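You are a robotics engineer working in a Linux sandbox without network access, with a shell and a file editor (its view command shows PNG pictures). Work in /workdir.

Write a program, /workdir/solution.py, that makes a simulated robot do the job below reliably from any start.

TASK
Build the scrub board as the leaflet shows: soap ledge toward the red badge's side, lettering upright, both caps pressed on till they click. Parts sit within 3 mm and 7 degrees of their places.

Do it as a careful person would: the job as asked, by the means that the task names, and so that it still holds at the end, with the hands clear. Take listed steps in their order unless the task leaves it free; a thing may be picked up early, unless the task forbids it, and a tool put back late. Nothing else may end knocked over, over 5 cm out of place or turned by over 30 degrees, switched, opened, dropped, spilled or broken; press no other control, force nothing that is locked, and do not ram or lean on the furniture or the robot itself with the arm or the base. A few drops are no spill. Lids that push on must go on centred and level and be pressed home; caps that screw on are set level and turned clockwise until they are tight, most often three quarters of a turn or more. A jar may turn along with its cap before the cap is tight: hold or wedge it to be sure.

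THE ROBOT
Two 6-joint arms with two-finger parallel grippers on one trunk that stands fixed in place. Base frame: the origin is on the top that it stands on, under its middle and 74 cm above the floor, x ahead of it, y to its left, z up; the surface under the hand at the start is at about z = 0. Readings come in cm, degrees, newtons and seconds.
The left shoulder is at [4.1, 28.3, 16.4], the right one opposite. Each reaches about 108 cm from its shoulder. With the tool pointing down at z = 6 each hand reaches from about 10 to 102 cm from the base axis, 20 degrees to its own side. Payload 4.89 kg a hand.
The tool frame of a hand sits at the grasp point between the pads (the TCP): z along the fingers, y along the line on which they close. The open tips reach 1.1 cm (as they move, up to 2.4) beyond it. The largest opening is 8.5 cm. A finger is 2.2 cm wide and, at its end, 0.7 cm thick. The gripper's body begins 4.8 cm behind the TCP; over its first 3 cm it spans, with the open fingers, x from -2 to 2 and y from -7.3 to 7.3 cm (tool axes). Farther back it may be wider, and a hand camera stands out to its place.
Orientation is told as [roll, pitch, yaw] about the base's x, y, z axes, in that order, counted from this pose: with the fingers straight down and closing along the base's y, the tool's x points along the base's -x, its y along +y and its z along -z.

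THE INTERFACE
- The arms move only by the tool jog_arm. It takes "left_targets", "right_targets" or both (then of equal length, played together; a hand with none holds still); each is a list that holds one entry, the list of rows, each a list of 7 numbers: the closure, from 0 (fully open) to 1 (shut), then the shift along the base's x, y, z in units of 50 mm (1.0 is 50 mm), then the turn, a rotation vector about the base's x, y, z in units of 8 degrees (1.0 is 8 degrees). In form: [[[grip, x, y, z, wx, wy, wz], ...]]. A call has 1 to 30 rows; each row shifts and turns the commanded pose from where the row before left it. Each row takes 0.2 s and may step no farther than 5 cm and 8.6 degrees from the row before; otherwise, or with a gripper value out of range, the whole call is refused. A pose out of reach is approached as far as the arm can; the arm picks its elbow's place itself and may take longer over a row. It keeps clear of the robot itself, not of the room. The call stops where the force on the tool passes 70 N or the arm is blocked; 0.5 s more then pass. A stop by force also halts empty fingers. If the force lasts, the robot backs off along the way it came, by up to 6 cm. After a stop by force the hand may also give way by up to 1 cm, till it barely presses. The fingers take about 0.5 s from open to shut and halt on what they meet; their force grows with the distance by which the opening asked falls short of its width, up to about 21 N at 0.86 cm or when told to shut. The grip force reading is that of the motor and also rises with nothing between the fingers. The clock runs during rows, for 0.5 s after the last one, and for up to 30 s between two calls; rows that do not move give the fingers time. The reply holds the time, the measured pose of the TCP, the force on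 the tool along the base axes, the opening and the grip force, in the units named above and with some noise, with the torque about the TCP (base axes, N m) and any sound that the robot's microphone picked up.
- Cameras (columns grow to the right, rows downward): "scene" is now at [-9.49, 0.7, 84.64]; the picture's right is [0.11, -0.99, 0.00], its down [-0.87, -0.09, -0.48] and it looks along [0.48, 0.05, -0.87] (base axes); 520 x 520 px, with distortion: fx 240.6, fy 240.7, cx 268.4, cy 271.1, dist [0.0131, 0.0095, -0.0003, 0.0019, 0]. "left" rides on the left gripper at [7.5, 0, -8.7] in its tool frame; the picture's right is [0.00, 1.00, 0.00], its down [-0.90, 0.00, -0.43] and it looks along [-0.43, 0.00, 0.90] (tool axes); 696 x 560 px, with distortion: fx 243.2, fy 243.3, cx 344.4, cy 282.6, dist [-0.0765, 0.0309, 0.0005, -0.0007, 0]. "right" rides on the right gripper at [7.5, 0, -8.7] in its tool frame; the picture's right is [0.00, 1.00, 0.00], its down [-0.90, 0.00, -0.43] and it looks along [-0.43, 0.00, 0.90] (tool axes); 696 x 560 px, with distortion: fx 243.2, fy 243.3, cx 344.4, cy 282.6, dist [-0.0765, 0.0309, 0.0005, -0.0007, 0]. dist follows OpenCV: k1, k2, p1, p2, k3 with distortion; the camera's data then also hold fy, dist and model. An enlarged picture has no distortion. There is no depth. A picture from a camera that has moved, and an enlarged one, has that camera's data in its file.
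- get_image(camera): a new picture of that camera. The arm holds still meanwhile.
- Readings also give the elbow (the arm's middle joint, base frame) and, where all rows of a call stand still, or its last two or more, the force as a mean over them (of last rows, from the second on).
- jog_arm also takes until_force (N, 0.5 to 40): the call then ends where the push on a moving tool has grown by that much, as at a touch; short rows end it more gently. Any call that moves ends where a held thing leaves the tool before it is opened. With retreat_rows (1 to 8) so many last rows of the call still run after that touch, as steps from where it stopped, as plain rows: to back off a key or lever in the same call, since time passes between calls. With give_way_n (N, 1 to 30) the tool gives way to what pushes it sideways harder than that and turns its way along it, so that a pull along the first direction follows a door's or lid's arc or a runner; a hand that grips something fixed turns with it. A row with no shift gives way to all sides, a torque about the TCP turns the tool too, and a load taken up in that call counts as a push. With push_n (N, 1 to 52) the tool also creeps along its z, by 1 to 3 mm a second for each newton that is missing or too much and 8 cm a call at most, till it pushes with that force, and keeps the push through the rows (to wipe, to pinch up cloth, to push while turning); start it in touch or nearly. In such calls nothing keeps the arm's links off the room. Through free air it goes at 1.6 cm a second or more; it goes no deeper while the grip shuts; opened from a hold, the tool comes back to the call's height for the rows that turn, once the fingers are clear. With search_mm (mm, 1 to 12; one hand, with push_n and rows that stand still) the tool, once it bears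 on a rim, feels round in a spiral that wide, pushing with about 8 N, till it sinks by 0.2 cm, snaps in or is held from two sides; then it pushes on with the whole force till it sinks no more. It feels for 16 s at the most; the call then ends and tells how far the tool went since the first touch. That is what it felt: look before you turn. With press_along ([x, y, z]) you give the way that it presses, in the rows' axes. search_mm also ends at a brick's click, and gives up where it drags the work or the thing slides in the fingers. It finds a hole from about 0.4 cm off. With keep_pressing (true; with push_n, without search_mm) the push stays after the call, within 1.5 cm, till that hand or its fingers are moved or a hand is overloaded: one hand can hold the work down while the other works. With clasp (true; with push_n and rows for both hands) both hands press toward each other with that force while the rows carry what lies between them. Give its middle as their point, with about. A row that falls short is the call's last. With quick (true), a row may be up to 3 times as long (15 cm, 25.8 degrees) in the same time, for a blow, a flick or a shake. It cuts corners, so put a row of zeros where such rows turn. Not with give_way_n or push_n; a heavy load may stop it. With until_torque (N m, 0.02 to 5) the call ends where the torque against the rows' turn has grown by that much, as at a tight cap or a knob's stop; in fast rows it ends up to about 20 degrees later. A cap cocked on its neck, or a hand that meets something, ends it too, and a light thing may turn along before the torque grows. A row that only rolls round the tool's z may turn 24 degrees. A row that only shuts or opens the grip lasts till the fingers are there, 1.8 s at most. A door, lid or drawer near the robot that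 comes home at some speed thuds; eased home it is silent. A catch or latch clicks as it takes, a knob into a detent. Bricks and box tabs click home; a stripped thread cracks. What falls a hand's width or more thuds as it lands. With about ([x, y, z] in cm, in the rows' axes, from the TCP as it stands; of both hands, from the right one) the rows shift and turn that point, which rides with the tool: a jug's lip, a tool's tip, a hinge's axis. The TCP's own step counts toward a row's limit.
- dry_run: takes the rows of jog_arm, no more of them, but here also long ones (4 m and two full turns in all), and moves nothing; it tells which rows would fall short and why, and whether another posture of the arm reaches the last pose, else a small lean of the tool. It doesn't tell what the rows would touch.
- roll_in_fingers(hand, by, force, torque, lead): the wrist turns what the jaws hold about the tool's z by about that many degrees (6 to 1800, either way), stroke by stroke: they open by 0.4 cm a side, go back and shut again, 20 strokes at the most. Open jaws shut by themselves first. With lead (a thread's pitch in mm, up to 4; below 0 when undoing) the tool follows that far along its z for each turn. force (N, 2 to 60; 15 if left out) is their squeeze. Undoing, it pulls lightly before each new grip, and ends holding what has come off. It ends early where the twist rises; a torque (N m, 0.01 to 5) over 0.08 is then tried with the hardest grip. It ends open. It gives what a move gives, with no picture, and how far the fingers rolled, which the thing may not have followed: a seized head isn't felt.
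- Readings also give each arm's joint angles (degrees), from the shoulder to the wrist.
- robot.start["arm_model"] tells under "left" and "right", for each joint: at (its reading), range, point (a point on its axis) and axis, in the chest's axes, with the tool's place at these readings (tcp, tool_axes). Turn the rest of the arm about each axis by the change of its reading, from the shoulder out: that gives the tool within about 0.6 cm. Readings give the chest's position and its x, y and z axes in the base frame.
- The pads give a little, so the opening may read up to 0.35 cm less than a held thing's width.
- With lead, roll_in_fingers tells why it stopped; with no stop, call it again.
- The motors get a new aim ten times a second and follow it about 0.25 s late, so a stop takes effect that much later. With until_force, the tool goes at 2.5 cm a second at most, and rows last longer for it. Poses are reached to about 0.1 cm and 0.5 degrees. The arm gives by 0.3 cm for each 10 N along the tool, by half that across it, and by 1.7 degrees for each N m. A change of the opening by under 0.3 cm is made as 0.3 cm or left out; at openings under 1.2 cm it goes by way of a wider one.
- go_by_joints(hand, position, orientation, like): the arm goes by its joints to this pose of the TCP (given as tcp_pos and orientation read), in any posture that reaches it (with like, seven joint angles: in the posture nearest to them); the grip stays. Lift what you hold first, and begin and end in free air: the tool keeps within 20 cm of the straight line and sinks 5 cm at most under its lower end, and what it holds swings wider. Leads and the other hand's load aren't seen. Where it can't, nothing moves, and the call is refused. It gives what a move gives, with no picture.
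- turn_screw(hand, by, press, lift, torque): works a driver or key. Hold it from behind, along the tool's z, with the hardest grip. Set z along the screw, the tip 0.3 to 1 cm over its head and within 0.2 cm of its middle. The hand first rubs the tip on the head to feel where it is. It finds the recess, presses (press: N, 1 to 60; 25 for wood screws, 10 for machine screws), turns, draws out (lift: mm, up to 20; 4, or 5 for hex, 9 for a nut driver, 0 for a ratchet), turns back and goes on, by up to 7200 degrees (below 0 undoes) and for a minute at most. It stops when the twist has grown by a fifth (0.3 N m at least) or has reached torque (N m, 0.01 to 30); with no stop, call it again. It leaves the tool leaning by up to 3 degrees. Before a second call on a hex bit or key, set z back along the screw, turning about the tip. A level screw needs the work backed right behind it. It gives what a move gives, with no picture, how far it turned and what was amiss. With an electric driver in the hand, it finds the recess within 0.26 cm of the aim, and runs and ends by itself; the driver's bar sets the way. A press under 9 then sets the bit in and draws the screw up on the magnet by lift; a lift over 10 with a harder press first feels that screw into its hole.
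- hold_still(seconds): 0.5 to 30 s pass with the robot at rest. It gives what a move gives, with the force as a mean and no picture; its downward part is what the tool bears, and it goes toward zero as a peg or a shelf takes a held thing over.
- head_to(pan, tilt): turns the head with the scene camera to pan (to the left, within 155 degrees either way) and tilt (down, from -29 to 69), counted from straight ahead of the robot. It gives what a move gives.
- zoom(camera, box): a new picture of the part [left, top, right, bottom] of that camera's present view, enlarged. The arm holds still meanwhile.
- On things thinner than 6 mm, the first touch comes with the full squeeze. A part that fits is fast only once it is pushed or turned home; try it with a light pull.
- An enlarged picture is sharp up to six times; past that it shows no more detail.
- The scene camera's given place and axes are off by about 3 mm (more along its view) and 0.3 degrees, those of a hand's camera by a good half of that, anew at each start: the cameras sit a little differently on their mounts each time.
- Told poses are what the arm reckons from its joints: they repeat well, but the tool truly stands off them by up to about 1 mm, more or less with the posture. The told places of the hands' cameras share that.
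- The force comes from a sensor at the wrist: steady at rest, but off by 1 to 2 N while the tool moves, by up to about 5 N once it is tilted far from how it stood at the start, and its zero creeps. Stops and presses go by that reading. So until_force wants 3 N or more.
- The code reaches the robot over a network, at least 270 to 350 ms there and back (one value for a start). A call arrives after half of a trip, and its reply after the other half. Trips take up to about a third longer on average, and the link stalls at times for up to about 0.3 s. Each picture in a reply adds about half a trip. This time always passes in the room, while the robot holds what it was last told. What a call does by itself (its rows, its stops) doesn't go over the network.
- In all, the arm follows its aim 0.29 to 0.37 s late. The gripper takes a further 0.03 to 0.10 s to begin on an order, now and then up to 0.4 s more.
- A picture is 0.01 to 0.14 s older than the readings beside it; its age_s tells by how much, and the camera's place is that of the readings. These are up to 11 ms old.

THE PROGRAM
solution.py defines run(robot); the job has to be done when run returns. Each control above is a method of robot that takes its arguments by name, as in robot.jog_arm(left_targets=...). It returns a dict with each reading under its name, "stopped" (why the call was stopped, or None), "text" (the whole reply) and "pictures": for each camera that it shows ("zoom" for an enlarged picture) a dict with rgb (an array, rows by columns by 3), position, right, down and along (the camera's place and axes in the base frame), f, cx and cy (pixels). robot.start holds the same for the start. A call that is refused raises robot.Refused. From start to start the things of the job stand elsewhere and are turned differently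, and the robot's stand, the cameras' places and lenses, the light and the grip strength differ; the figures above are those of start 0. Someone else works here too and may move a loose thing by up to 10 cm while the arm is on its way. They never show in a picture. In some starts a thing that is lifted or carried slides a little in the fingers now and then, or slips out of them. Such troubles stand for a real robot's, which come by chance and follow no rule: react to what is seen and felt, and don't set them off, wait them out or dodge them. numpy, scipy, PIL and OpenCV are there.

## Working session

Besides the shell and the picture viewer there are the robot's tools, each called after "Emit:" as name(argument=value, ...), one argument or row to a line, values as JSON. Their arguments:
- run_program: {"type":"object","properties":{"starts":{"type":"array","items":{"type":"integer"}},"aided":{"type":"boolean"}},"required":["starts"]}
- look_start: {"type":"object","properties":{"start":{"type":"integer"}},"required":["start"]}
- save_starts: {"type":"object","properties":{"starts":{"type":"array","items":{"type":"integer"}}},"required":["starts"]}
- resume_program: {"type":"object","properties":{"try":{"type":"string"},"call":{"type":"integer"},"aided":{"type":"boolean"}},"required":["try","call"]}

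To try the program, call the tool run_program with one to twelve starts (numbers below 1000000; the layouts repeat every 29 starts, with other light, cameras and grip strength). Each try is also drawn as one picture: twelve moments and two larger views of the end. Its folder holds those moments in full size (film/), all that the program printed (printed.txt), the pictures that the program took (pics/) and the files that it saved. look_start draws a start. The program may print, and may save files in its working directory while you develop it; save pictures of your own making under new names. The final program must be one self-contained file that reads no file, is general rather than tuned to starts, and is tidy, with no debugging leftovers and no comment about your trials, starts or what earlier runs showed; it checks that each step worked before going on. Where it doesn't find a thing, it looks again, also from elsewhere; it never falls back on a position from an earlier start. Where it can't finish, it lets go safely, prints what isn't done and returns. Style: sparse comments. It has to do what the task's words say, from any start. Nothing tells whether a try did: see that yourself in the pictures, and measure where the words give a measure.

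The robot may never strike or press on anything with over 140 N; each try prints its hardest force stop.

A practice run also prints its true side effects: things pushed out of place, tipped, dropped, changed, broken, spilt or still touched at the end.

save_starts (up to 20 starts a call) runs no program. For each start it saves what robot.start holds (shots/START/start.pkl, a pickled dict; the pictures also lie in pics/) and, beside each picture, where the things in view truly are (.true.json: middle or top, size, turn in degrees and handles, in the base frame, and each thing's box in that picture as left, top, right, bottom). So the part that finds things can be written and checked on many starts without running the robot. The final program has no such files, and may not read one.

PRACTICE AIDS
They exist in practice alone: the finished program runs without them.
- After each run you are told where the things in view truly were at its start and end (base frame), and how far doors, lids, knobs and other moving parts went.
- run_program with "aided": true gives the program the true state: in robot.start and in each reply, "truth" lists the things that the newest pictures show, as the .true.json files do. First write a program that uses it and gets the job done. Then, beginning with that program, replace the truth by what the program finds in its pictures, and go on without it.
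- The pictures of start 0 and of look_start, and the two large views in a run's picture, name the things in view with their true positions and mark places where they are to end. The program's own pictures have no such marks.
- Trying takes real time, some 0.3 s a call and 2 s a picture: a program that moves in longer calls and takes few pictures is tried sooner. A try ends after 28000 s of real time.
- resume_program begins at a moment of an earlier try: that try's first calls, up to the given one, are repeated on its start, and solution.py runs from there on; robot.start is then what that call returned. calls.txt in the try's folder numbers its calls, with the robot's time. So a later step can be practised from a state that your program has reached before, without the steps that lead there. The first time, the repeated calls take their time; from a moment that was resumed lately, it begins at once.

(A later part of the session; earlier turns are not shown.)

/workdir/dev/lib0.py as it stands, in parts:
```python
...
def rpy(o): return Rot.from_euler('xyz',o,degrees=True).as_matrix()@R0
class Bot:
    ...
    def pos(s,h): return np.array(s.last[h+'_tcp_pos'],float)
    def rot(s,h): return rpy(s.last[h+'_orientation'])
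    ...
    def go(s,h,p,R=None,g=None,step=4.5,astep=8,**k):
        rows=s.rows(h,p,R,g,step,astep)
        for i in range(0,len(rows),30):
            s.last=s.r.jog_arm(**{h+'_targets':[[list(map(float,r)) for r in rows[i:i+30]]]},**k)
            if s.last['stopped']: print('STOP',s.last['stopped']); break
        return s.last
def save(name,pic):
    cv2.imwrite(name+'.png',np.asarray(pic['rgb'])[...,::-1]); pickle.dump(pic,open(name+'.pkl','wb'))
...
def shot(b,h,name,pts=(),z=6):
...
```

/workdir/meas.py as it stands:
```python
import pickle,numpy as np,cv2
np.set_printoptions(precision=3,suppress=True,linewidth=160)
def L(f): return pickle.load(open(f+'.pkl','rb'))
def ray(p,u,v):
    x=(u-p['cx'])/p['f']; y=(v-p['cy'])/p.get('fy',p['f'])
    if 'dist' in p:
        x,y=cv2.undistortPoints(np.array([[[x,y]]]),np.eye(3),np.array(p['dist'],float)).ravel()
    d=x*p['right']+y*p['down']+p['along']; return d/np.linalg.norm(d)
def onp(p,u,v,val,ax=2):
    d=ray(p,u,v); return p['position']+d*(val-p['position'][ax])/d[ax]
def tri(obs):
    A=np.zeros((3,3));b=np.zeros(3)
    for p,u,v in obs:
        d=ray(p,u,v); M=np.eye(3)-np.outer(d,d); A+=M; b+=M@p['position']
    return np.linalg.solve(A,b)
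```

View /workdir/tmp/a.png

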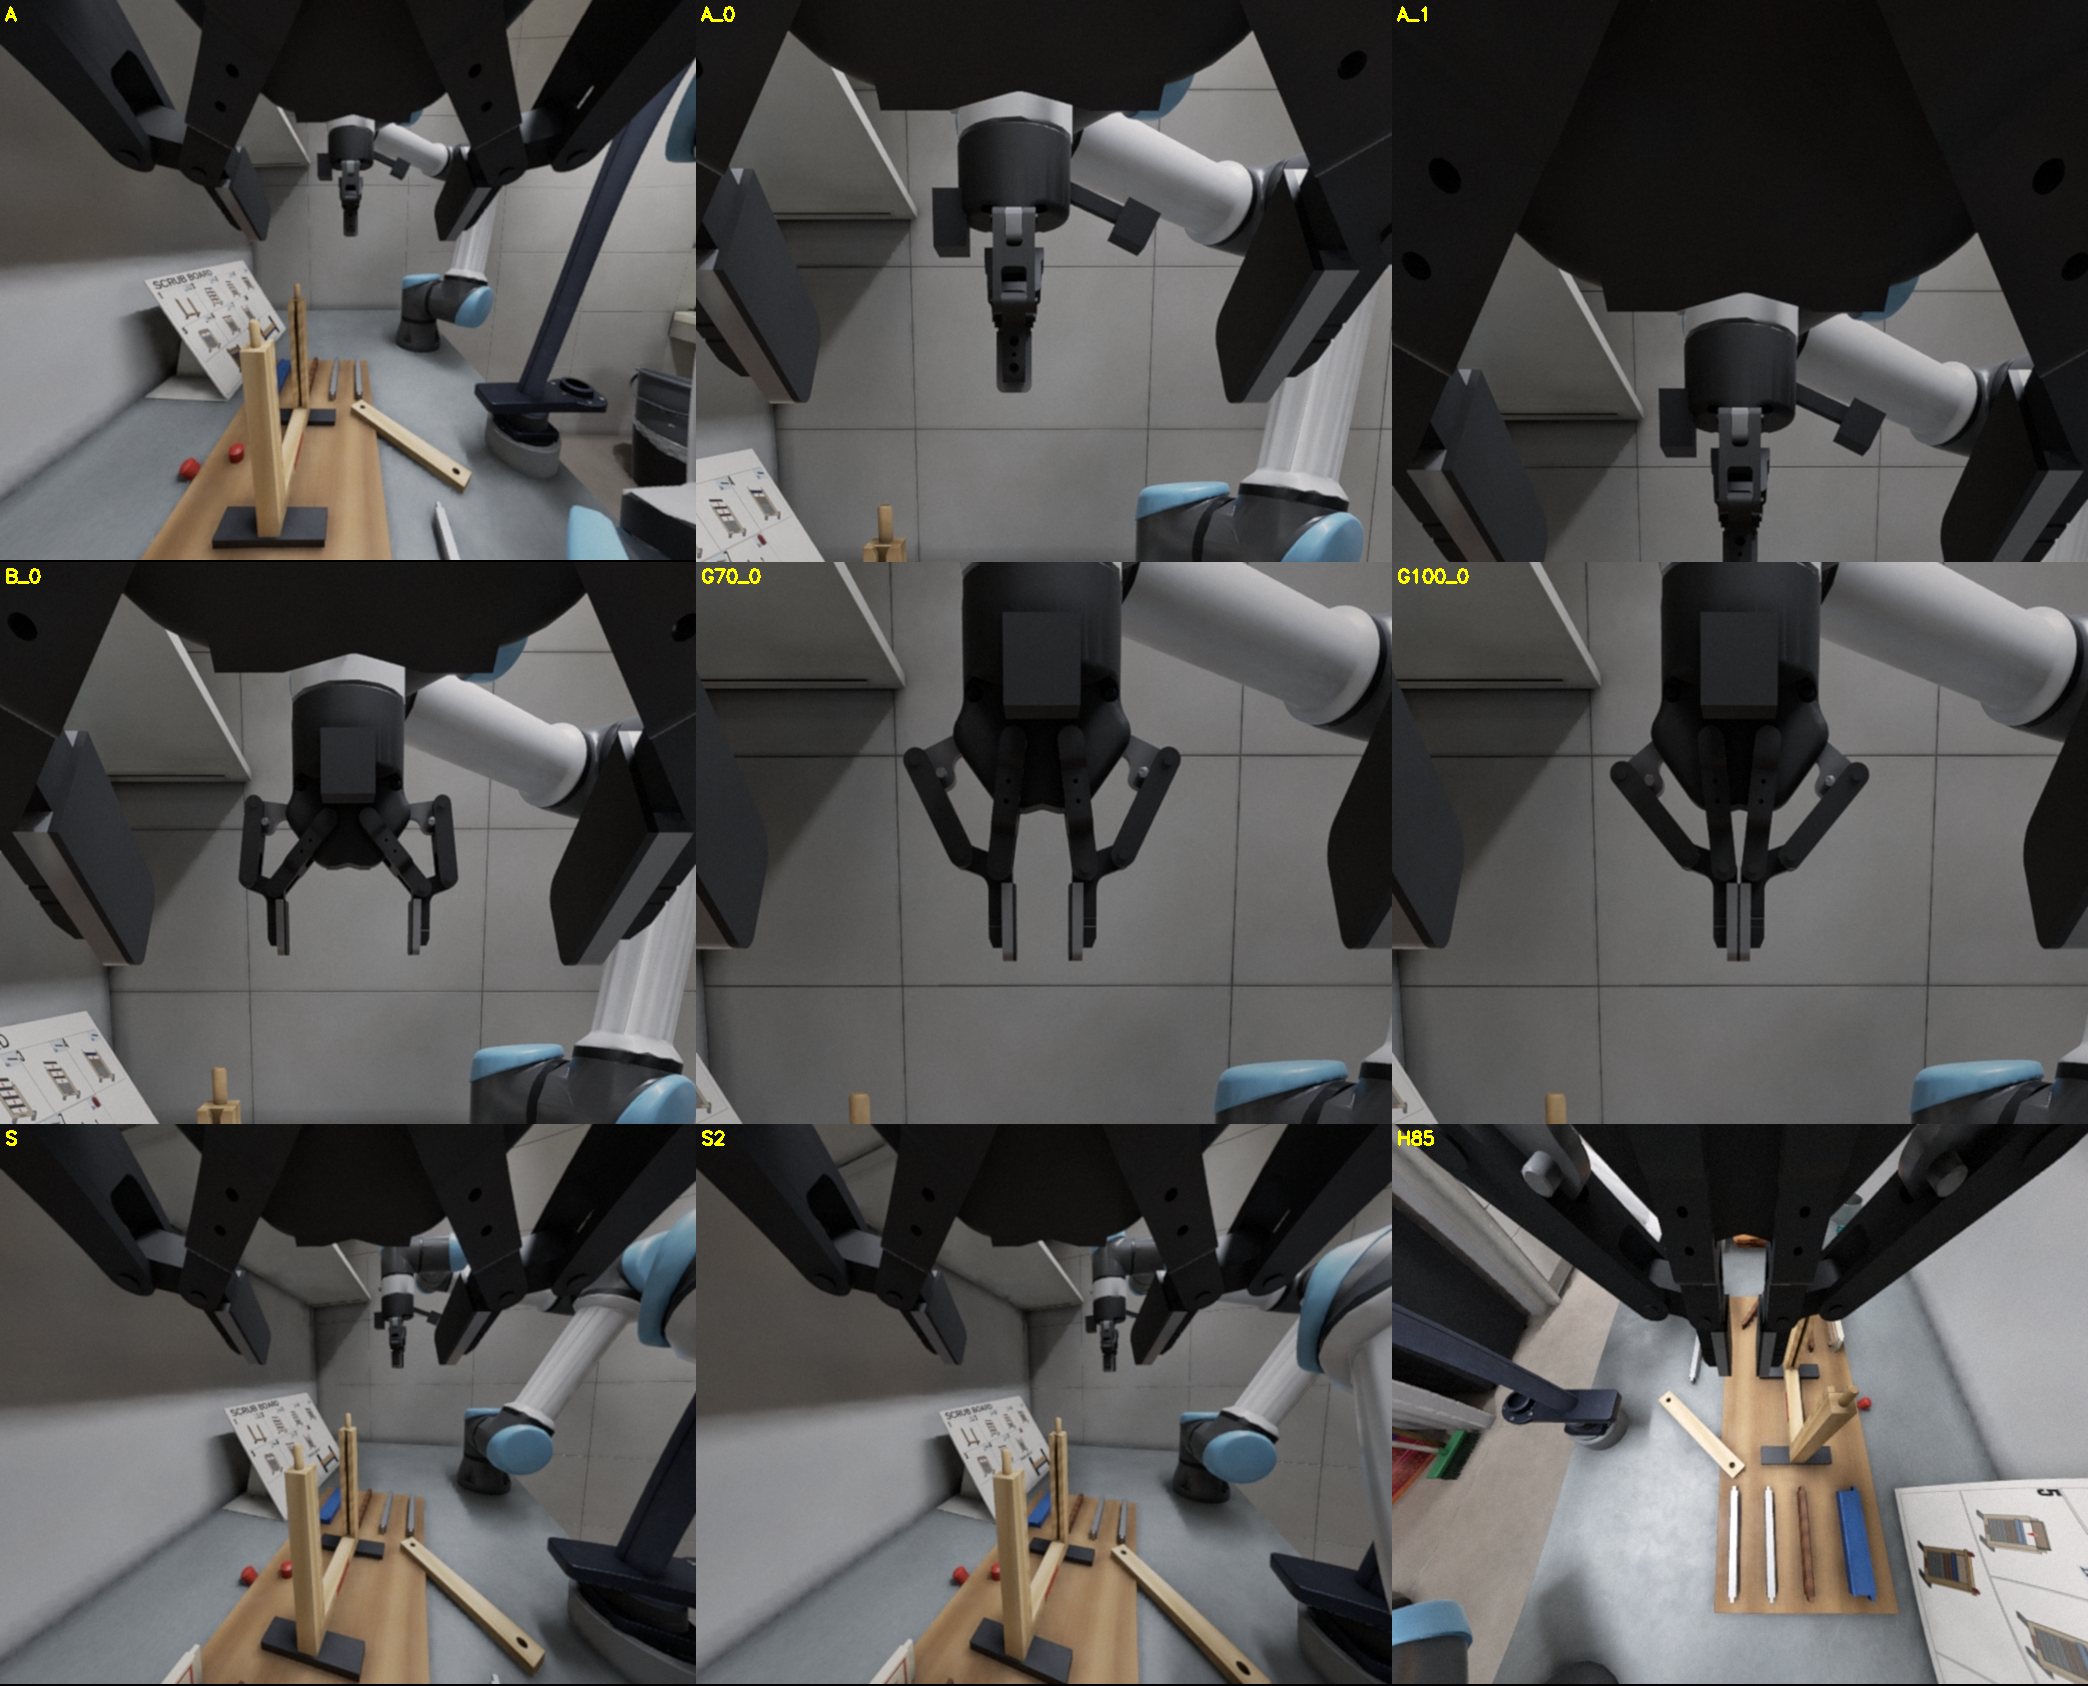

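View /workdir/runs/006_start0/film.png

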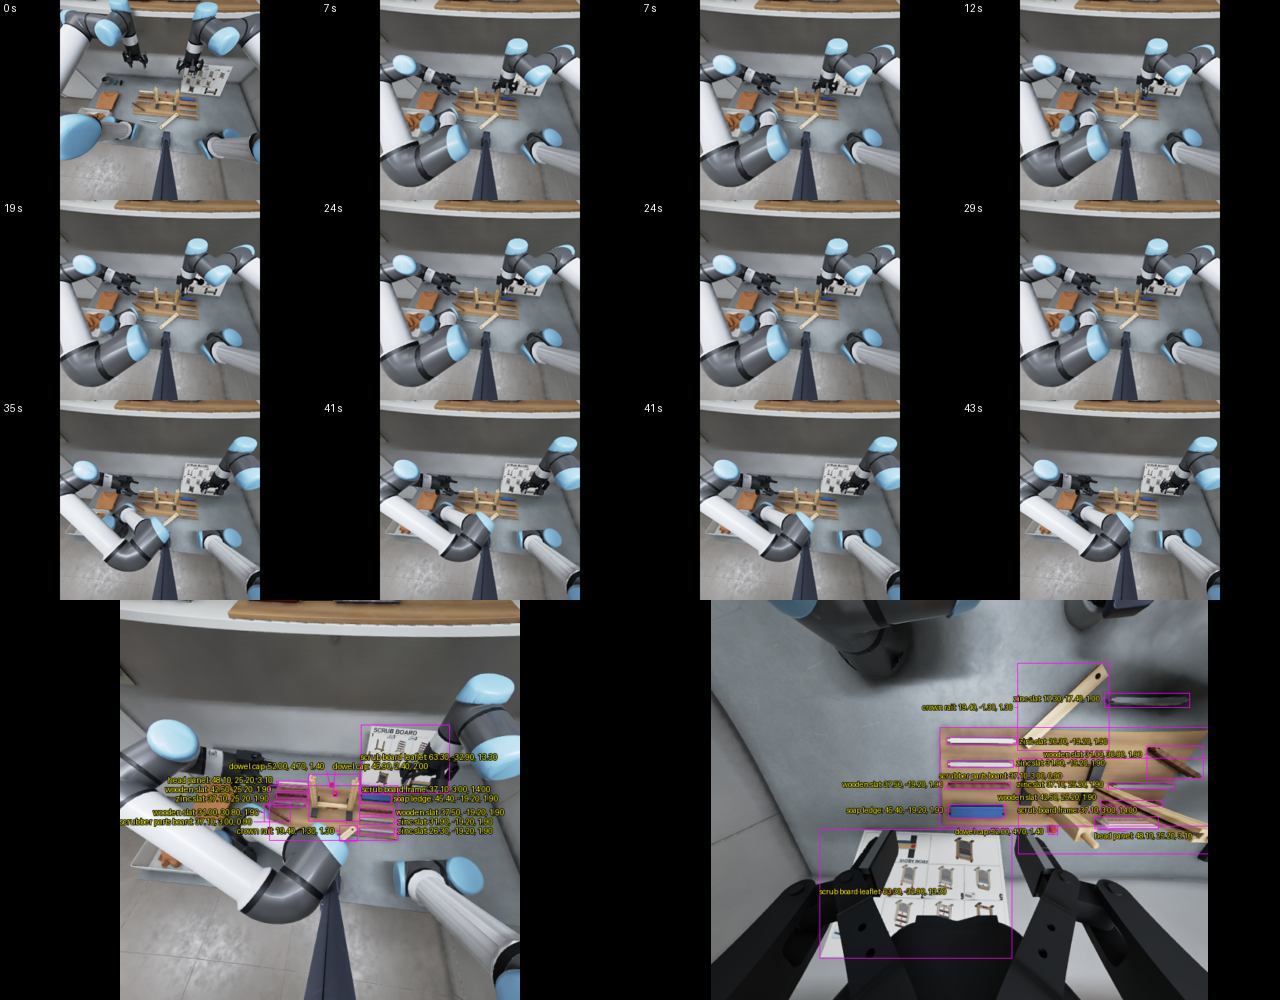

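```bash
cd /workdir; cat > _m.py <<'E'
from meas import *
D='runs/006_start0/'
A0,B0,G70,G100,S,S2,A,H=[L(D+n) for n in 'A_0 B_0 G70_0 G100_0 S S2 A H85'.split()]
r=lambda u,v:(695-u,561-v)
tcp=np.array([28.05,-8.01,36.03])
print('A0 y=-8')
for n,q,y in [('tipL',(997,392),-12.3),('tipR',(1032,392),-12.3),('bodyL',(958,170),-8),('bodyR',(1070,170),-8),('box top',(932,188),-6.5),('box bot',(935,256),-9.5),('box bot near',(934,247),-6.5),('box in',(970,247),-6.5),('cam a',(1160,212),-6.8),('cam b',(1129,197),-6.8),('cam c',(1108,232),-6.8),('cam d',(1140,249),-6.8),('cam e',(1136,255),-9.2)]:
    print(n,onp(A0,*r(q[0]-696,q[1]),y,1)-tcp)
print('B0')
for n,q,y in [('tip',(289,954),-9.1),('tip',(408,954),-9.1),('box',(320,727),-2.9),('box',(375,793),-2.9),('knuckle',(244,803),-8),('kn2',(240,880),-8),('finger',(267,940),-8),('palm',(348,868),-8)]:
    print(n,onp(B0,*r(q[0],q[1]-562),y,1)-tcp)
print('G70')
for n,q,y in [('tip',(1016,960),-9.1),('tip',(1069,960),-9.1),('tipout',(1003,960),-9.1),('padtop',(1016,884),-6.9),('knuckle',(904,760),-8),('kn2',(952,858),-8),('finger',(989,940),-8),('finger2',(988,878),-8)]:
    print(n,onp(G70,*r(q[0]-696,q[1]-562),y,1)-tcp)
print('G100',onp(G100,*r(1738-1392,960-562),-9.1,1)-tcp)
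r2=lambda u,v:(695-u,559-v)
print('shelf',tri([(A0,*r(916-696,215)),(S,*r2(370,1300-1124))]), onp(A0,*r(916-696,215),-80,1))
print('mast', tri([(A,*r2(476,385)),(H,*r2(1622-1392,1392-1124))]),tri([(A,*r2(480,400)),(H,*r2(1622-1392,1392-1124))]))
for q in [(476,385),(480,400),(605,408),(519,392),(545,395),(670,90),(694,100),(486,430),(558,462),(528,478)]: print(q,onp(A,*r2(*q),0,1))
E
python3 _m.py; python3 - <<'E'
import pickle
for s in range(29):
    d=pickle.load(open(f'shots/{s}/start.pkl','rb')); print(s,d['left_tcp_pos'],d['left_orientation'],d['right_tcp_pos'],d['right_orientation'],d['left_joint angles'][6],d['right_joint angles'][6])
E
```

```text
A0 y=-8
tipL [ 1.248 -4.29  -1.155]
tipR [-1.479 -4.29  -1.166]
bodyL [ 3.575  0.01  13.407]
bodyR [-3.868  0.01  13.378]
box top [ 5.137  1.51  11.813]
box bot [ 5.444 -1.49   8.313]
box bot near [5.106 1.51  8.215]
box in [2.752 1.51  8.206]
cam a [-9.665  1.21  10.392]
cam b [-7.615  1.21  11.315]
cam c [-6.298  1.21   9.173]
cam d [-8.432  1.21   8.107]
cam e [-8.657 -1.19   8.259]
B0
tip [ 4.21  -1.09  -1.117]
tip [-4.414 -1.09  -1.151]
box [ 1.497  5.11  11.906]
box [-1.717  5.11   8.269]
knuckle [6.931 0.01  8.976]
kn2 [7.379 0.01  3.941]
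finger [ 5.624  0.01  -0.141]
palm [-0.093  0.01   4.712]
G70
tip [ 1.276 -1.09  -2.505]
tip [-1.452 -1.09  -2.516]
tipout [ 1.945 -1.09  -2.503]
padtop [1.167 1.11  1.188]
knuckle [6.546 0.01  7.11 ]
kn2 [4.336 0.01  2.511]
finger [ 2.578  0.01  -1.474]
finger2 [2.581 0.01  1.546]
G100 [-0.057 -1.09  -2.51 ]
shelf [ 44.406 -70.554  63.986] [ 45.925 -80.     66.955]
mast [ 9.374  1.32  12.71 ] [ 8.694  2.146 10.891]
(476, 385) [ 8.357  0.    11.934]
(480, 400) [7.42  0.    9.233]
(605, 408) [-13.196   0.      7.435]
(519, 392) [ 1.19   0.    10.475]
(545, 395) [-3.174  0.     9.825]
(670, 90) [-12.085   0.     52.679]
(694, 100) [-14.914   0.     51.312]
(486, 430) [5.802 0.    3.588]
(558, 462) [-7.114  0.    -2.842]
(528, 478) [-2.459  0.    -6.087]
0 [41.24, 23.55, 42.52] [0.0, -0.1, 0.0] [37.68, -9.46, 42.75] [0.0, -0.1, 0.0] 7.9 28.6
1 [35.72, 31.3, 39.42] [0.0, -0.2, 0.0] [47.43, 1.75, 30.33] [0.0, 0.0, 0.0] -5.2 33.7
2 [38.31, 28.03, 39.06] [0.0, 0.0, 0.0] [38.66, -3.7, 36.62] [0.0, 0.0, 0.0] 1.0 34.1
3 [38.54, 27.67, 42.24] [0.0, 0.0, 0.0] [38.24, -6.65, 38.41] [-0.1, 0.1, 0.0] 1.6 31.4
4 [41.78, 22.57, 40.67] [0.0, 0.0, 0.0] [36.83, -12.32, 40.4] [0.0, 0.0, 0.0] 9.3 25.6
5 [33.3, 19.94, 38.12] [-0.1, -0.1, -0.1] [55.29, -9.49, 32.95] [0.1, 0.0, 0.0] 16.3 20.2
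6 [33.35, 33.78, 39.19] [0.0, 0.1, 0.0] [38.31, -6.36, 35.59] [0.0, 0.0, 0.0] -11.3 31.6
7 [63.68, 42.02, 32.61] [0.1, 0.0, 0.1] [52.76, -19.07, 34.75] [0.1, 0.0, 0.0] -13.3 11.2
8 [41.35, 23.3, 40.7] [0.0, 0.0, 0.0] [60.15, -27.02, 33.9] [0.0, 0.0, -0.2] 8.3 1.9
9 [59.26, 44.41, 32.41] [0.0, 0.0, 0.0] [38.61, -4.42, 41.64] [-0.1, 0.0, -0.1] -17.1 33.5
10 [49.28, 50.51, 32.5] [0.0, 0.0, 0.0] [47.48, -1.23, 30.39] [0.0, 0.0, 0.0] -28.8 31.2
11 [36.57, 30.37, 42.46] [0.1, 0.1, 0.0] [37.98, -7.85, 41.42] [0.1, 0.0, 0.0] -3.2 30.2
12 [46.27, 38.82, 32.92] [0.0, -0.1, 0.0] [38.33, -6.18, 40.69] [0.0, 0.0, 0.0] -14.9 31.8
13 [41.2, 23.73, 40.96] [0.0, 0.0, 0.1] [38.05, -7.68, 36.48] [0.0, 0.1, 0.0] 7.8 30.4
14 [37.06, 42.12, 39.84] [0.0, 0.0, 0.0] [38.63, 4.1, 37.93] [0.0, 0.0, 0.0] -25.8 41.0
15 [39.67, 26.08, 37.44] [0.0, 0.0, 0.0] [53.23, -17.79, 33.43] [0.0, 0.0, 0.0] 4.2 12.6
16 [54.11, 31.4, 32.66] [0.0, 0.0, 0.0] [37.49, -10.32, 37.25] [0.0, 0.1, 0.0] -3.4 27.8
17 [49.34, 26.7, 35.96] [0.0, 0.0, 0.0] [37.58, -9.86, 36.23] [0.1, 0.0, 0.0] 2.5 28.2
18 [54.51, 54.8, 33.16] [0.0, 0.0, 0.0] [55.83, -5.36, 33.69] [0.0, 0.0, 0.0] -30.3 23.8
19 [38.63, 27.64, 38.46] [0.0, 0.0, 0.0] [37.47, -10.29, 39.7] [0.1, -0.1, 0.0] 1.7 27.7
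20 [31.97, 21.95, 36.28] [0.1, 0.1, 0.0] [55.9, -4.75, 32.44] [0.0, 0.0, 0.0] 13.5 24.3
21 [57.61, 41.25, 34.32] [0.0, -0.1, 0.1] [55.66, -7.03, 30.38] [0.0, 0.0, 0.0] -14.1 22.4
22 [45.67, 42.73, 34.04] [0.0, 0.0, 0.0] [55.54, -7.98, 30.34] [0.0, 0.0, 0.0] -20.7 21.6
23 [33.27, 33.94, 42.57] [-0.1, 0.0, 0.1] [55.65, -6.6, 30.38] [0.1, 0.0, 0.1] -11.6 22.6
24 [33.12, 20.32, 40.21] [0.0, -0.1, 0.0] [53.94, -15.42, 30.34] [0.0, 0.0, 0.0] 15.9 14.9
25 [39.28, 26.75, 37.5] [-0.1, -0.2, 0.2] [54.86, -11.63, 34.24] [0.0, 0.0, 0.0] 3.3 18.4
26 [50.18, 25.08, 35.91] [0.0, 0.0, 0.0] [38.11, -7.54, 41.13] [0.1, 0.0, -0.1] 4.5 30.5
27 [58.61, 37.02, 34.37] [0.0, 0.0, 0.0] [53.02, -18.3, 34.38] [0.0, 0.0, 0.0] -9.3 12.0
28 [42.15, 21.86, 38.4] [0.0, 0.0, 0.0] [38.26, -6.8, 36.84] [0.0, 0.0, -0.1] 10.2 31.2
```

```bash
cd /workdir; cat dev/lib0.py > solution.py; cat >> solution.py <<'E'
import time
def pr(r,h,tag=''):
    print(tag,r['time_s'],r[h+'_tcp_pos'],r[h+'_orientation'],r[h+'_contact_force'],r[h+'_ft_torque'],r[h+'_grip_width'],r[h+'_grip_force'],r['stopped'],[l for l in r['text'].split('\n') if 'sound' in l or 'hear' in l or 'click' in l or 'thud' in l])
def run(robot):
    b=Bot(robot); h='right'
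    b.go('left',[35,40,36])
    b.go(h,[31.9,-16.9,32],rpy([0,0,90]),g=0.6); pr(b.last,h)
    for d in [(0,0,0),(0,0,0),(.02,0,0),(.02,0,0),(.02,0,0),(-.02,0,0),(-.02,0,0),(-.02,0,0),(0,.1,0),(0,.1,0),(0,-.1,0),(0,-.1,0),(0,0,0),(0,0,-1),(0,0,-1),(0,0,0)]:
        b.last=robot.jog_arm(right_targets=[[[0.6,d[0]/5,d[1]/5,d[2]/5,0,0,0]]]); pr(b.last,h,str(d))
    for k,(x,zrel) in enumerate([(31.9,17.0),(26.3,22)]):
        b.go(h,[x,-16.9,12],rpy([0,0,90]),g=0.6); shot(b,h,'pre%d'%k,[(x,-26,2)],z=3)
        b.go(h,[x,-16.9,4.1],rpy([0,0,90])); pr(b.last,h,'down')
        b.go(h,[x,-16.9,4.1],rpy([0,0,90]),g=1); pr(b.last,h,'grip')
        b.go(h,[x,-16.9,32],rpy([0,0,90])); b.last=robot.hold_still(seconds=1); pr(b.last,h,'up')
        b.go(h,[37.1,5.3,32],rpy([0,0,90]))
        b.go(h,[37.1,5.3,28.3],rpy([0,0,90])); b.go(h,[37.1,5.3,28.3],rpy([0,0,90])); pr(b.last,h,'above')
        shot(b,h,'in%d'%k,[(37.1,-5,25.5)],z=4)
        shot(b,h,'inw%d'%k,[(37.1,-2,25.5)],z=2)
        b.go(h,[37.1,5.3,26],rpy([0,0,90]),step=0.4,until_force=4); pr(b.last,h,'enter')
        if b.last['stopped']: return
        b.go(h,[37.1,5.3,zrel],rpy([0,0,90]),step=0.5,until_force=4); pr(b.last,h,'lower')
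        shot(b,h,'low%d'%k,[(37.1,-5,zrel-2)],z=2)
        b.last=robot.jog_arm(right_targets=[[[0.65,0,0,0,0,0,0]]*4]); b.g[h]=0.65; pr(b.last,h,'open'); print(b.last['text'])
        r=robot.get_image(camera=h); save('after%d'%k,r['pictures'][h]); print([t for t in r['truth']['things'] if 'zinc' in t['name'] or 'frame' in t['name']] if isinstance(r['truth'],dict) else r['truth'])
        b.go(h,[37.1,5.3,32],rpy([0,0,90]))
        b.go(h,[30,-17,32],rpy([0,0,90]))
E
```

```text
(no output)
```

Emit:
run_program(
  starts=[0],
  aided=true,
)

```text
start 0: the program ran to its end; ended at 82 s after 62 calls; force stops 0; side effects: none; picture: runs/007_start0/film.png
truly, at the start (base frame, cm): scrub board frame middle [37.1, 3.0, 14.0], turned -90.0 degrees; zinc slat middle [17.3, 17.4, 1.0], turned -92.0 degrees; zinc slat middle [31.9, -19.2, 1.9], turned -90.0 degrees; zinc slat middle [37.1, 25.2, 1.9], turned -90.0 degrees; zinc slat middle [26.3, -19.2, 1.9], turned -90.0 degrees; wooden slat middle [31.0, 30.8, 1.9], turned 63.0 degrees; wooden slat middle [37.5, -19.2, 1.9], turned -90.0 degrees; wooden slat middle [42.5, 25.2, 1.9], turned -90.0 degrees; soap ledge middle [45.4, -19.2, 1.9], turned -90.0 degrees; head panel middle [48.1, 25.2, 3.1], turned -90.0 degrees; crown rail middle [19.4, -1.3, 1.3], turned -44.0 degrees; dowel cap middle [45.9, 2.4, 2.0], turned -104.0 degrees; dowel cap middle [52.0, 4.7, 1.4], turned 43.0 degrees; scrap tray middle [60.0, 20.5, 70.4], turned -90.0 degrees; filter board middle [60.0, -2.0, 68.5], turned -90.0 degrees; filter head middle [60.0, -2.0, 77.2], turned -90.0 degrees
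truly, at the end (base frame, cm): scrub board frame middle [37.1, 3.0, 14.0], turned -90.0 degrees; zinc slat middle [17.3, 17.4, 1.0], turned -92.0 degrees; zinc slat middle [37.1, 3.0, 5.5], turned -90.0 degrees; zinc slat middle [37.1, 25.2, 1.9], turned -90.0 degrees; zinc slat middle [37.2, 2.9, 7.5], turned -90.0 degrees; wooden slat middle [31.0, 30.8, 1.9], turned 63.0 degrees; wooden slat middle [37.5, -19.2, 1.9], turned -90.0 degrees; wooden slat middle [42.5, 25.2, 1.9], turned -90.0 degrees; soap ledge middle [45.4, -19.2, 1.9], turned -90.0 degrees; head panel middle [48.1, 25.2, 3.1], turned -90.0 degrees; crown rail middle [19.4, -1.3, 1.3], turned -44.0 degrees; dowel cap middle [45.9, 2.4, 2.0], turned -104.0 degrees; dowel cap middle [52.0, 4.7, 1.4], turned 43.0 degrees; scrubber parts board middle [37.1, 3.0, 0.9], turned -90.0 degrees; folded orange t-shirt middle [35.1, 64.0, 3.1], turned -89.0 degrees; folded orange t-shirt middle [36.1, 64.4, 1.0], turned -91.0 degrees
t_ft_torque: [0.04, 0.05, 0.01]
right_grip_width: 3.04
right_grip_force: 0.1
right_joint angles: [43.1, 10.7, 0.0, 97.1, 107.4, 90.2, -47.2]
right_elbow: [11.3, -36.1, 58.21]
right joints allow a turn about the tool's z of: [220.0, -120.0]
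chest position: [0.01, -0.0, 16.41]
chest axes: [[1.0, 0.0, 0.0], [0.0, 1.0, 0.0], [0.0, 0.0, 1.0]]
head pan, tilt: [6.1, 61.0]
heard: thud
[{'name': 'scrub board frame', 'centre': [37.1, 3.0, 14.0], 'size': [20.8, 12.4, 26.2], 'yaw': -90.0, 'tilt': 0, 'foot_top_z': [0.9, 27.1]}, {'name': 'zinc slat', 'centre': [17.3, 17.4, 1.0], 'size': [16.0, 1.3, 2.0], 'yaw': -92.0, 'tilt': 0, 'foot_top_z': [0.0, 2.0]}, {'name': 'zinc slat', 'centre': [37.1, 3.0, 5.5], 'size': [16.0, 1.3, 2.0], 'yaw': -90.0, 'tilt': 0, 'foot_top_z': [4.5, 6.5]}, {'name': 'zinc slat', 'centre': [37.1, 25.2, 1.9], 'size': [16.0, 1.3, 2.0], 'yaw': -90.0, 'tilt': 0, 'foot_top_z': [0.9, 2.9]}, {'name': 'zinc slat', 'centre': [37.2, 2.9, 7.5], 'size': [16.0, 1.3, 2.0], 'yaw': -90.0, 'tilt': 0, 'foot_top_z': [6.5, 8.5]}, {'name': 'wooden slat', 'centre': [31.0, 30.8, 1.9], 'size': [16.0, 1.3, 2.0], 'yaw': 63.0, 'tilt': 0, 'foot_top_z': [0.9, 2.9]}, {'name': 'wooden slat', 'centre': [37.5, -19.2, 1.9], 'size': [16.0, 1.3, 2.0], 'yaw': -90.0, 'tilt': 0, 'foot_top_z': [0.9, 2.9]}, {'name': 'wooden slat', 'centre': [42.5, 25.2, 1.9], 'size': [16.0, 1.3, 2.0], 'yaw': -90.0, 'tilt': 0, 'foot_top_z': [0.9, 2.9]}, {'name': 'soap ledge', 'centre': [45.4, -19.2, 1.9], 'size': [16.0, 3.6, 1.9], 'yaw': -90.0, 'tilt': 0, 'foot_top_z': [0.9, 2.8]}, {'name': 'head panel', 'centre': [48.1, 25.2, 3.1], 'size': [16.0, 1.2, 4.4], 'yaw': -90.0, 'tilt': 0, 'foot_top_z': [0.9, 5.3]}, {'name': 'crown rail', 'centre': [19.4, -1.3, 1.3], 'size': [21.6, 3.0, 1.4], 'yaw': -44.0, 'tilt': 4, 'foot_top_z': [0.0, 2.6]}, {'name': 'dowel cap', 'centre': [45.9, 2.4, 2.0], 'size': [2.2, 2.2, 2.1], 'yaw': -104.0, 'tilt': 0, 'foot_top_z': [0.9, 3.0]}, {'name': 'dowel cap', 'centre': [52.0, 4.7, 1.4], 'size': [2.2, 2.2, 2.1], 'yaw': 43.0, 'tilt':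 29, 'foot_top_z': [-0.2, 3.0]}, {'name': 'scrubber parts board', 'centre': [37.1, 3.0, 0.9], 'size': [64.0, 27.0, 1.7], 'yaw': -90.0, 'tilt': 0, 'foot_top_z': [0.0, 1.7]}, {'name': 'folded orange t-shirt', 'centre': [35.1, 64.0, 3.1], 'size': [18.9, 22.9, 2.1], 'yaw': -89.0, 'tilt': 0, 'foot_top_z': [2.1, 4.2]}, {'name': 'folded orange t-shirt', 'centre': [36.1, 64.4, 1.0], 'size': [18.9, 22.9, 2.1], 'yaw': -91.0, 'tilt': 0, 'foot_top_z': [-0.2, 2.2]}]
```

```bash
cd /workdir; cut -c1-220 runs/007_start0/printed.txt | grep -v '^left\|^right_\|^chest'
```

```text
 5.2 [31.92, -16.94, 31.93] [0.0, 0.1, 90.1] [0.3, 0.1, -0.2] [-0.01, 0.06, 0.0] 3.39 0.1 None []
(0, 0, 0) 6.4 [31.93, -16.93, 31.93] [0.0, 0.1, 90.0] [0.4, -0.2, -0.2] [0.04, 0.07, 0.0] 3.39 0.1 None []
(0, 0, 0) 7.5 [31.93, -16.93, 31.94] [0.0, 0.1, 90.0] [0.4, -0.3, 0.0] [0.04, 0.06, -0.01] 3.39 0.0 None []
(0.02, 0, 0) 8.7 [31.93, -16.93, 31.94] [0.0, 0.1, 90.0] [0.3, 0.0, 0.0] [0.01, 0.05, 0.0] 3.39 0.1 None []
(0.02, 0, 0) 9.9 [31.93, -16.93, 31.94] [0.0, 0.1, 90.0] [0.3, -0.1, -0.1] [0.03, 0.05, -0.01] 3.39 0.1 None []
(0.02, 0, 0) 11.1 [31.93, -16.93, 31.94] [0.0, 0.1, 90.0] [0.3, 0.0, 0.0] [0.01, 0.04, 0.0] 3.39 0.1 None []
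(-0.02, 0, 0) 12.2 [31.93, -16.93, 31.93] [0.0, 0.1, 90.0] [0.2, 0.0, -0.1] [0.01, 0.03, -0.01] 3.39 0.0 None []
(-0.02, 0, 0) 13.4 [31.93, -16.93, 31.94] [0.0, 0.1, 90.0] [0.1, 0.0, -0.2] [0.01, 0.02, -0.01] 3.39 0.1 None []
(-0.02, 0, 0) 14.6 [31.93, -16.93, 31.94] [0.0, 0.1, 90.0] [0.4, 0.0, -0.1] [0.0, 0.06, -0.01] 3.39 0.1 None []
(0, 0.1, 0) 15.8 [31.92, -16.84, 31.92] [0.0, 0.1, 90.1] [0.2, 0.0, 0.1] [0.0, 0.01, 0.0] 3.39 0.2 None []
(0, 0.1, 0) 16.9 [31.91, -16.74, 31.93] [0.0, 0.1, 90.1] [0.2, -0.7, 0.2] [0.11, 0.03, 0.0] 3.39 0.1 None []
(0, -0.1, 0) 18.1 [31.92, -16.84, 31.94] [0.0, 0.1, 90.0] [0.3, -0.6, 0.4] [0.11, 0.05, 0.01] 3.39 0.1 None []
(0, -0.1, 0) 19.3 [31.92, -16.93, 31.91] [0.0, 0.1, 90.0] [0.5, -0.3, 0.1] [0.05, 0.06, 0.01] 3.39 0.1 None []
(0, 0, 0) 20.4 [31.93, -16.93, 31.91] [0.0, 0.1, 90.0] [0.7, -0.2, 0.2] [0.04, 0.08, 0.02] 3.39 0.0 None []
(0, 0, -1) 21.6 [31.94, -16.94, 30.93] [0.0, 0.1, 90.0] [0.2, -0.3, 0.3] [0.03, 0.04, 0.01] 3.39 0.1 None []
(0, 0, -1) 22.8 [31.97, -16.94, 29.96] [0.0, 0.1, 90.0] [0.1, -0.5, 0.5] [0.07, 0.01, 0.02] 3.39 0.1 None []
(0, 0, 0) 23.9 [31.96, -16.94, 29.97] [0.0, 0.1, 90.0] [0.3, -0.6, 0.4] [0.08, 0.04, 0.02] 3.39 0.0 None []
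down 28.0 [31.85, -16.86, 4.07] [-0.1, -0.3, 90.1] [0.4, 0.0, 0.4] [-0.03, 0.06, 0.01] 3.39 0.1 None []
grip 29.2 [31.97, -16.92, 4.08] [-0.2, 0.0, 89.6] [-0.1, 0.2, 0.3] [0.0, 0.02, 0.01] 1.28 20.3 None []
up 33.3 [31.82, -16.93, 31.98] [0.4, 0.0, 90.0] [0.3, -0.6, -1.1] [0.11, 0.05, -0.01] 1.28 20.7 None []
above 37.8 [37.14, 5.31, 28.31] [0.0, 0.0, 90.0] [0.3, 0.1, -0.3] [-0.01, 0.06, 0.01] 1.28 21.0 None []
enter 41.9 [37.09, 5.28, 25.97] [0.0, 0.0, 89.9] [0.3, -0.4, -0.1] [0.06, 0.0, 0.0] 1.28 21.0 None []
lower 46.4 [37.08, 5.28, 17.02] [-0.2, -0.1, 90.3] [1.1, -0.1, 0.3] [0.07, -0.08, -0.07] 1.28 20.6 None []
open 49.3 [37.0, 5.26, 17.03] [-0.2, 0.0, 90.3] [0.6, -0.2, -0.2] [0.04, 0.09, 0.01] 3.04 0.0 None []
time_s: 49.3
right joints allow a turn about the tool's z of: [220.0, -120.0]
head pan, tilt: [6.1, 61.0]
[{'name': 'scrub board frame', 'centre': [37.1, 3.0, 14.0], 'size': [20.8, 12.4, 26.2], 'yaw': -90.0, 'tilt': 0, 'foot_top_z': [0.9, 27.1]}, {'name': 'zinc slat', 'centre': [17.3, 17.4, 1.0], 'size': [16.0, 1.3, 2.0], 'y
down 58.0 [26.3, -16.96, 4.13] [0.2, 0.0, 89.9] [-0.1, 0.1, 0.0] [-0.03, -0.02, 0.02] 3.39 0.1 None []
grip 59.2 [26.29, -16.86, 4.13] [-0.5, -0.1, 89.9] [-0.2, -0.1, 0.6] [0.01, -0.02, 0.0] 1.31 20.8 None []
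up 63.4 [26.28, -16.93, 31.93] [0.0, 0.1, 90.4] [0.1, 0.0, -1.1] [0.0, 0.03, -0.02] 1.31 20.9 None []
above 67.8 [37.15, 5.29, 28.3] [0.1, 0.1, 89.9] [0.1, -0.4, -0.5] [0.07, 0.02, 0.0] 1.28 20.9 None []
enter 71.9 [37.05, 5.3, 26.01] [-0.3, -0.5, 89.9] [0.6, -0.8, -0.4] [0.04, 0.02, 0.03] 1.28 20.4 None []
lower 74.7 [37.15, 5.3, 21.95] [0.2, 0.0, 90.3] [-0.2, -0.3, -0.1] [0.0, 0.01, -0.04] 1.28 21.1 None []
open 77.6 [37.15, 5.31, 21.92] [0.1, 0.4, 90.3] [0.4, -0.4, 0.1] [0.04, 0.05, 0.01] 3.04 0.1 None ['heard: thud']
time_s: 77.6
right joints allow a turn about the tool's z of: [220.0, -120.0]
head pan, tilt: [6.1, 61.0]
heard: thud
[{'name': 'scrub board frame', 'centre': [37.1, 3.0, 14.0], 'size': [20.8, 12.4, 26.2], 'yaw': -90.0, 'tilt': 0, 'foot_top_z': [0.9, 27.1]}, {'name': 'zinc slat', 'centre': [17.3, 17.4, 1.0], 'size': [16.0, 1.3, 2.0], 'y
```

```bash
cd /workdir; cat dev/lib0.py > solution.py; cat >> solution.py <<'E'
def run(robot):
    b=Bot(robot); h='right'
    P=b.pos(h); R=b.rot(h)
    rng=np.random.default_rng(0)
    def mv(d,w,n=1,tail=0,tag='',**k):
        nonlocal P,R
        d=np.array(d,float);w=np.array(w,float)
        p0,Ra=b.pos(h),b.rot(h)
        b.last=robot.jog_arm(right_targets=[[[0.6,*map(float,d/5/n),*map(float,w/8/n)]]*n+[[0.6,0,0,0,0,0,0]]*tail],**k)
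        P=P+d; R=Rot.from_rotvec(w,degrees=True).as_matrix()@R
        f=lambda v:' '.join('%6.2f'%x for x in v)
        print(tag,'cmd',f(d),f(w),'| got',f(b.pos(h)-p0),f(Rot.from_matrix(b.rot(h)@Ra.T).as_rotvec(degrees=True)),'| vs sum',f(b.pos(h)-P),f(Rot.from_matrix(b.rot(h)@R.T).as_rotvec(degrees=True)))
    mv([-8,-8,-10],[0,0,90],12)
    for i in range(6): mv(rng.normal(0,4,3)*[1,1,.3],rng.normal(0,4,3),4)
    for i in range(4): mv(rng.normal(0,4,3)*[1,1,.3],rng.normal(0,4,3),4,tail=5,tag='tail')
    for i in range(6): mv([0.03,0,0],[0,0,0])
    for i in range(6): mv([0,0,0],[0,0,0.15])
    for i in range(6): mv(rng.normal(0,.08,3),[0,0,0])
    for i in range(6): mv([0,0,0],rng.normal(0,.3,3))
    for i in range(6): mv(rng.normal(0,.08,3),rng.normal(0,.3,3))
    for i in range(4): mv([0,0,-2],[0,0,0],5,tag='uf',until_force=4)
    for i in range(4): mv([0,0,2],[0,0,0],5,tag='pl')
    for i in range(4): mv([0,0,-2],[0,0,0],10,tag='sl')
E
```

```text
(no output)
```

Emit:
run_program(
  starts=[0],
)

```text
start 0: the program ran to its end; ended at 88 s after 53 calls; force stops 0; side effects: none; picture: runs/008_start0/film.png
truly, at the start (base frame, cm): scrub board frame middle [37.1, 3.0, 14.0], turned -90.0 degrees; zinc slat middle [17.3, 17.4, 1.0], turned -92.0 degrees; zinc slat middle [31.9, -19.2, 1.9], turned -90.0 degrees; zinc slat middle [37.1, 25.2, 1.9], turned -90.0 degrees; zinc slat middle [26.3, -19.2, 1.9], turned -90.0 degrees; wooden slat middle [31.0, 30.8, 1.9], turned 63.0 degrees; wooden slat middle [37.5, -19.2, 1.9], turned -90.0 degrees; wooden slat middle [42.5, 25.2, 1.9], turned -90.0 degrees; soap ledge middle [45.4, -19.2, 1.9], turned -90.0 degrees; head panel middle [48.1, 25.2, 3.1], turned -90.0 degrees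; crown rail middle [19.4, -1.3, 1.3], turned -44.0 degrees; dowel cap middle [45.9, 2.4, 2.0], turned -104.0 degrees; dowel cap middle [52.0, 4.7, 1.4], turned 43.0 degrees; scrap tray middle [60.0, 20.5, 70.4], turned -90.0 degrees; filter board middle [60.0, -2.0, 68.5], turned -90.0 degrees; filter head middle [60.0, -2.0, 77.2], turned -90.0 degrees
truly, at the end (base frame, cm): scrub board frame middle [37.1, 3.0, 14.0], turned -90.0 degrees; zinc slat middle [17.3, 17.4, 1.0], turned -92.0 degrees; zinc slat middle [31.9, -19.2, 1.9], turned -90.0 degrees; zinc slat middle [37.1, 25.2, 1.9], turned -90.0 degrees; zinc slat middle [26.3, -19.2, 1.9], turned -90.0 degrees; wooden slat middle [31.0, 30.8, 1.9], turned 63.0 degrees; wooden slat middle [37.5, -19.2, 1.9], turned -90.0 degrees; wooden slat middle [42.5, 25.2, 1.9], turned -90.0 degrees; soap ledge middle [45.4, -19.2, 1.9], turned -90.0 degrees; head panel middle [48.1, 25.2, 3.1], turned -90.0 degrees; crown rail middle [19.4, -1.3, 1.3], turned -44.0 degrees; dowel cap middle [45.9, 2.4, 2.0], turned -104.0 degrees; dowel cap middle [52.0, 4.7, 1.4], turned 43.0 degrees; scrubber parts board middle [37.1, 3.0, 0.9], turned -90.0 degrees; scrap tray middle [60.0, 20.5, 70.4], turned -90.0 degrees; filter board middle [60.0, -2.0, 68.5], turned -90.0 degrees
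-0.01  -0.09   0.07  -0.38  -0.21   0.19 | got   0.01  -0.10  -0.01  -0.51  -0.06  -0.00 | vs sum  -0.07  -0.05   0.01   0.18  -0.00  -0.29
 cmd  -0.18   0.03  -0.05   0.03  -0.02   0.06 | got  -0.17   0.05   0.01   0.00   0.00   0.50 | vs sum  -0.06  -0.03   0.07   0.14   0.02   0.15
 cmd   0.06  -0.06   0.11   0.22   0.25   0.35 | got   0.09  -0.07   0.09   0.00   0.00   0.00 | vs sum  -0.03  -0.04   0.04  -0.07  -0.23  -0.20
 cmd   0.06   0.07   0.01  -0.43  -0.04  -0.23 | got   0.01   0.10   0.02  -0.51  -0.07  -0.00 | vs sum  -0.08  -0.01   0.06  -0.15  -0.26   0.03
 cmd  -0.11   0.02  -0.05  -0.31  -0.31   0.08 | got  -0.11   0.00  -0.02   0.00   0.00   0.00 | vs sum  -0.08  -0.03   0.08   0.16   0.05  -0.05
uf cmd   0.00   0.00  -2.00   0.00   0.00   0.00 | got   0.00  -0.01  -2.02   0.00   0.00   0.00 | vs sum  -0.08  -0.04   0.06   0.16   0.05  -0.05
uf cmd   0.00   0.00  -2.00   0.00   0.00   0.00 | got   0.01   0.00  -2.00   0.00   0.00   0.00 | vs sum  -0.07  -0.04   0.06   0.16   0.05  -0.05
uf cmd   0.00   0.00  -2.00   0.00   0.00   0.00 | got   0.02   0.01  -2.02   0.00   0.00   0.00 | vs sum  -0.05  -0.03   0.04   0.16   0.05  -0.05
uf cmd   0.00   0.00  -2.00   0.00   0.00   0.00 | got  -0.02  -0.01  -2.02   0.00   0.00   0.00 | vs sum  -0.07  -0.04   0.02   0.16   0.05  -0.05
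pl cmd   0.00   0.00   2.00   0.00   0.00   0.00 | got   0.01   0.01   2.02   0.00   0.00   0.00 | vs sum  -0.06  -0.03   0.04   0.16   0.05  -0.05
pl cmd   0.00   0.00   2.00   0.00   0.00   0.00 | got   0.00   0.02   2.05   0.00   0.00   0.00 | vs sum  -0.06  -0.01   0.09   0.16   0.05  -0.05
pl cmd   0.00   0.00   2.00   0.00   0.00   0.00 | got   0.01  -0.04   1.95   0.00   0.00   0.00 | vs sum  -0.05  -0.05   0.04   0.16   0.05  -0.05
pl cmd   0.00   0.00   2.00   0.00   0.00   0.00 | got  -0.01   0.00   2.01   0.00   0.00   0.00 | vs sum  -0.06  -0.05   0.05   0.16   0.05  -0.05
sl cmd   0.00   0.00  -2.00   0.00   0.00   0.00 | got   0.01   0.02  -2.04   0.00   0.00   0.00 | vs sum  -0.05  -0.03   0.01   0.16   0.05  -0.05
sl cmd   0.00   0.00  -2.00   0.00   0.00   0.00 | got   0.00   0.01  -1.95   0.00   0.00   0.00 | vs sum  -0.05  -0.02   0.06   0.16   0.05  -0.05
sl cmd   0.00   0.00  -2.00   0.00   0.00   0.00 | got   0.00  -0.02  -2.02   0.00   0.00   0.00 | vs sum  -0.05  -0.04   0.04   0.16   0.05  -0.05
sl cmd   0.00   0.00  -2.00   0.00   0.00   0.00 | got   0.02   0.01  -2.00   0.00   0.00   0.00 | vs sum  -0.03  -0.03   0.04   0.16   0.05  -0.05
```

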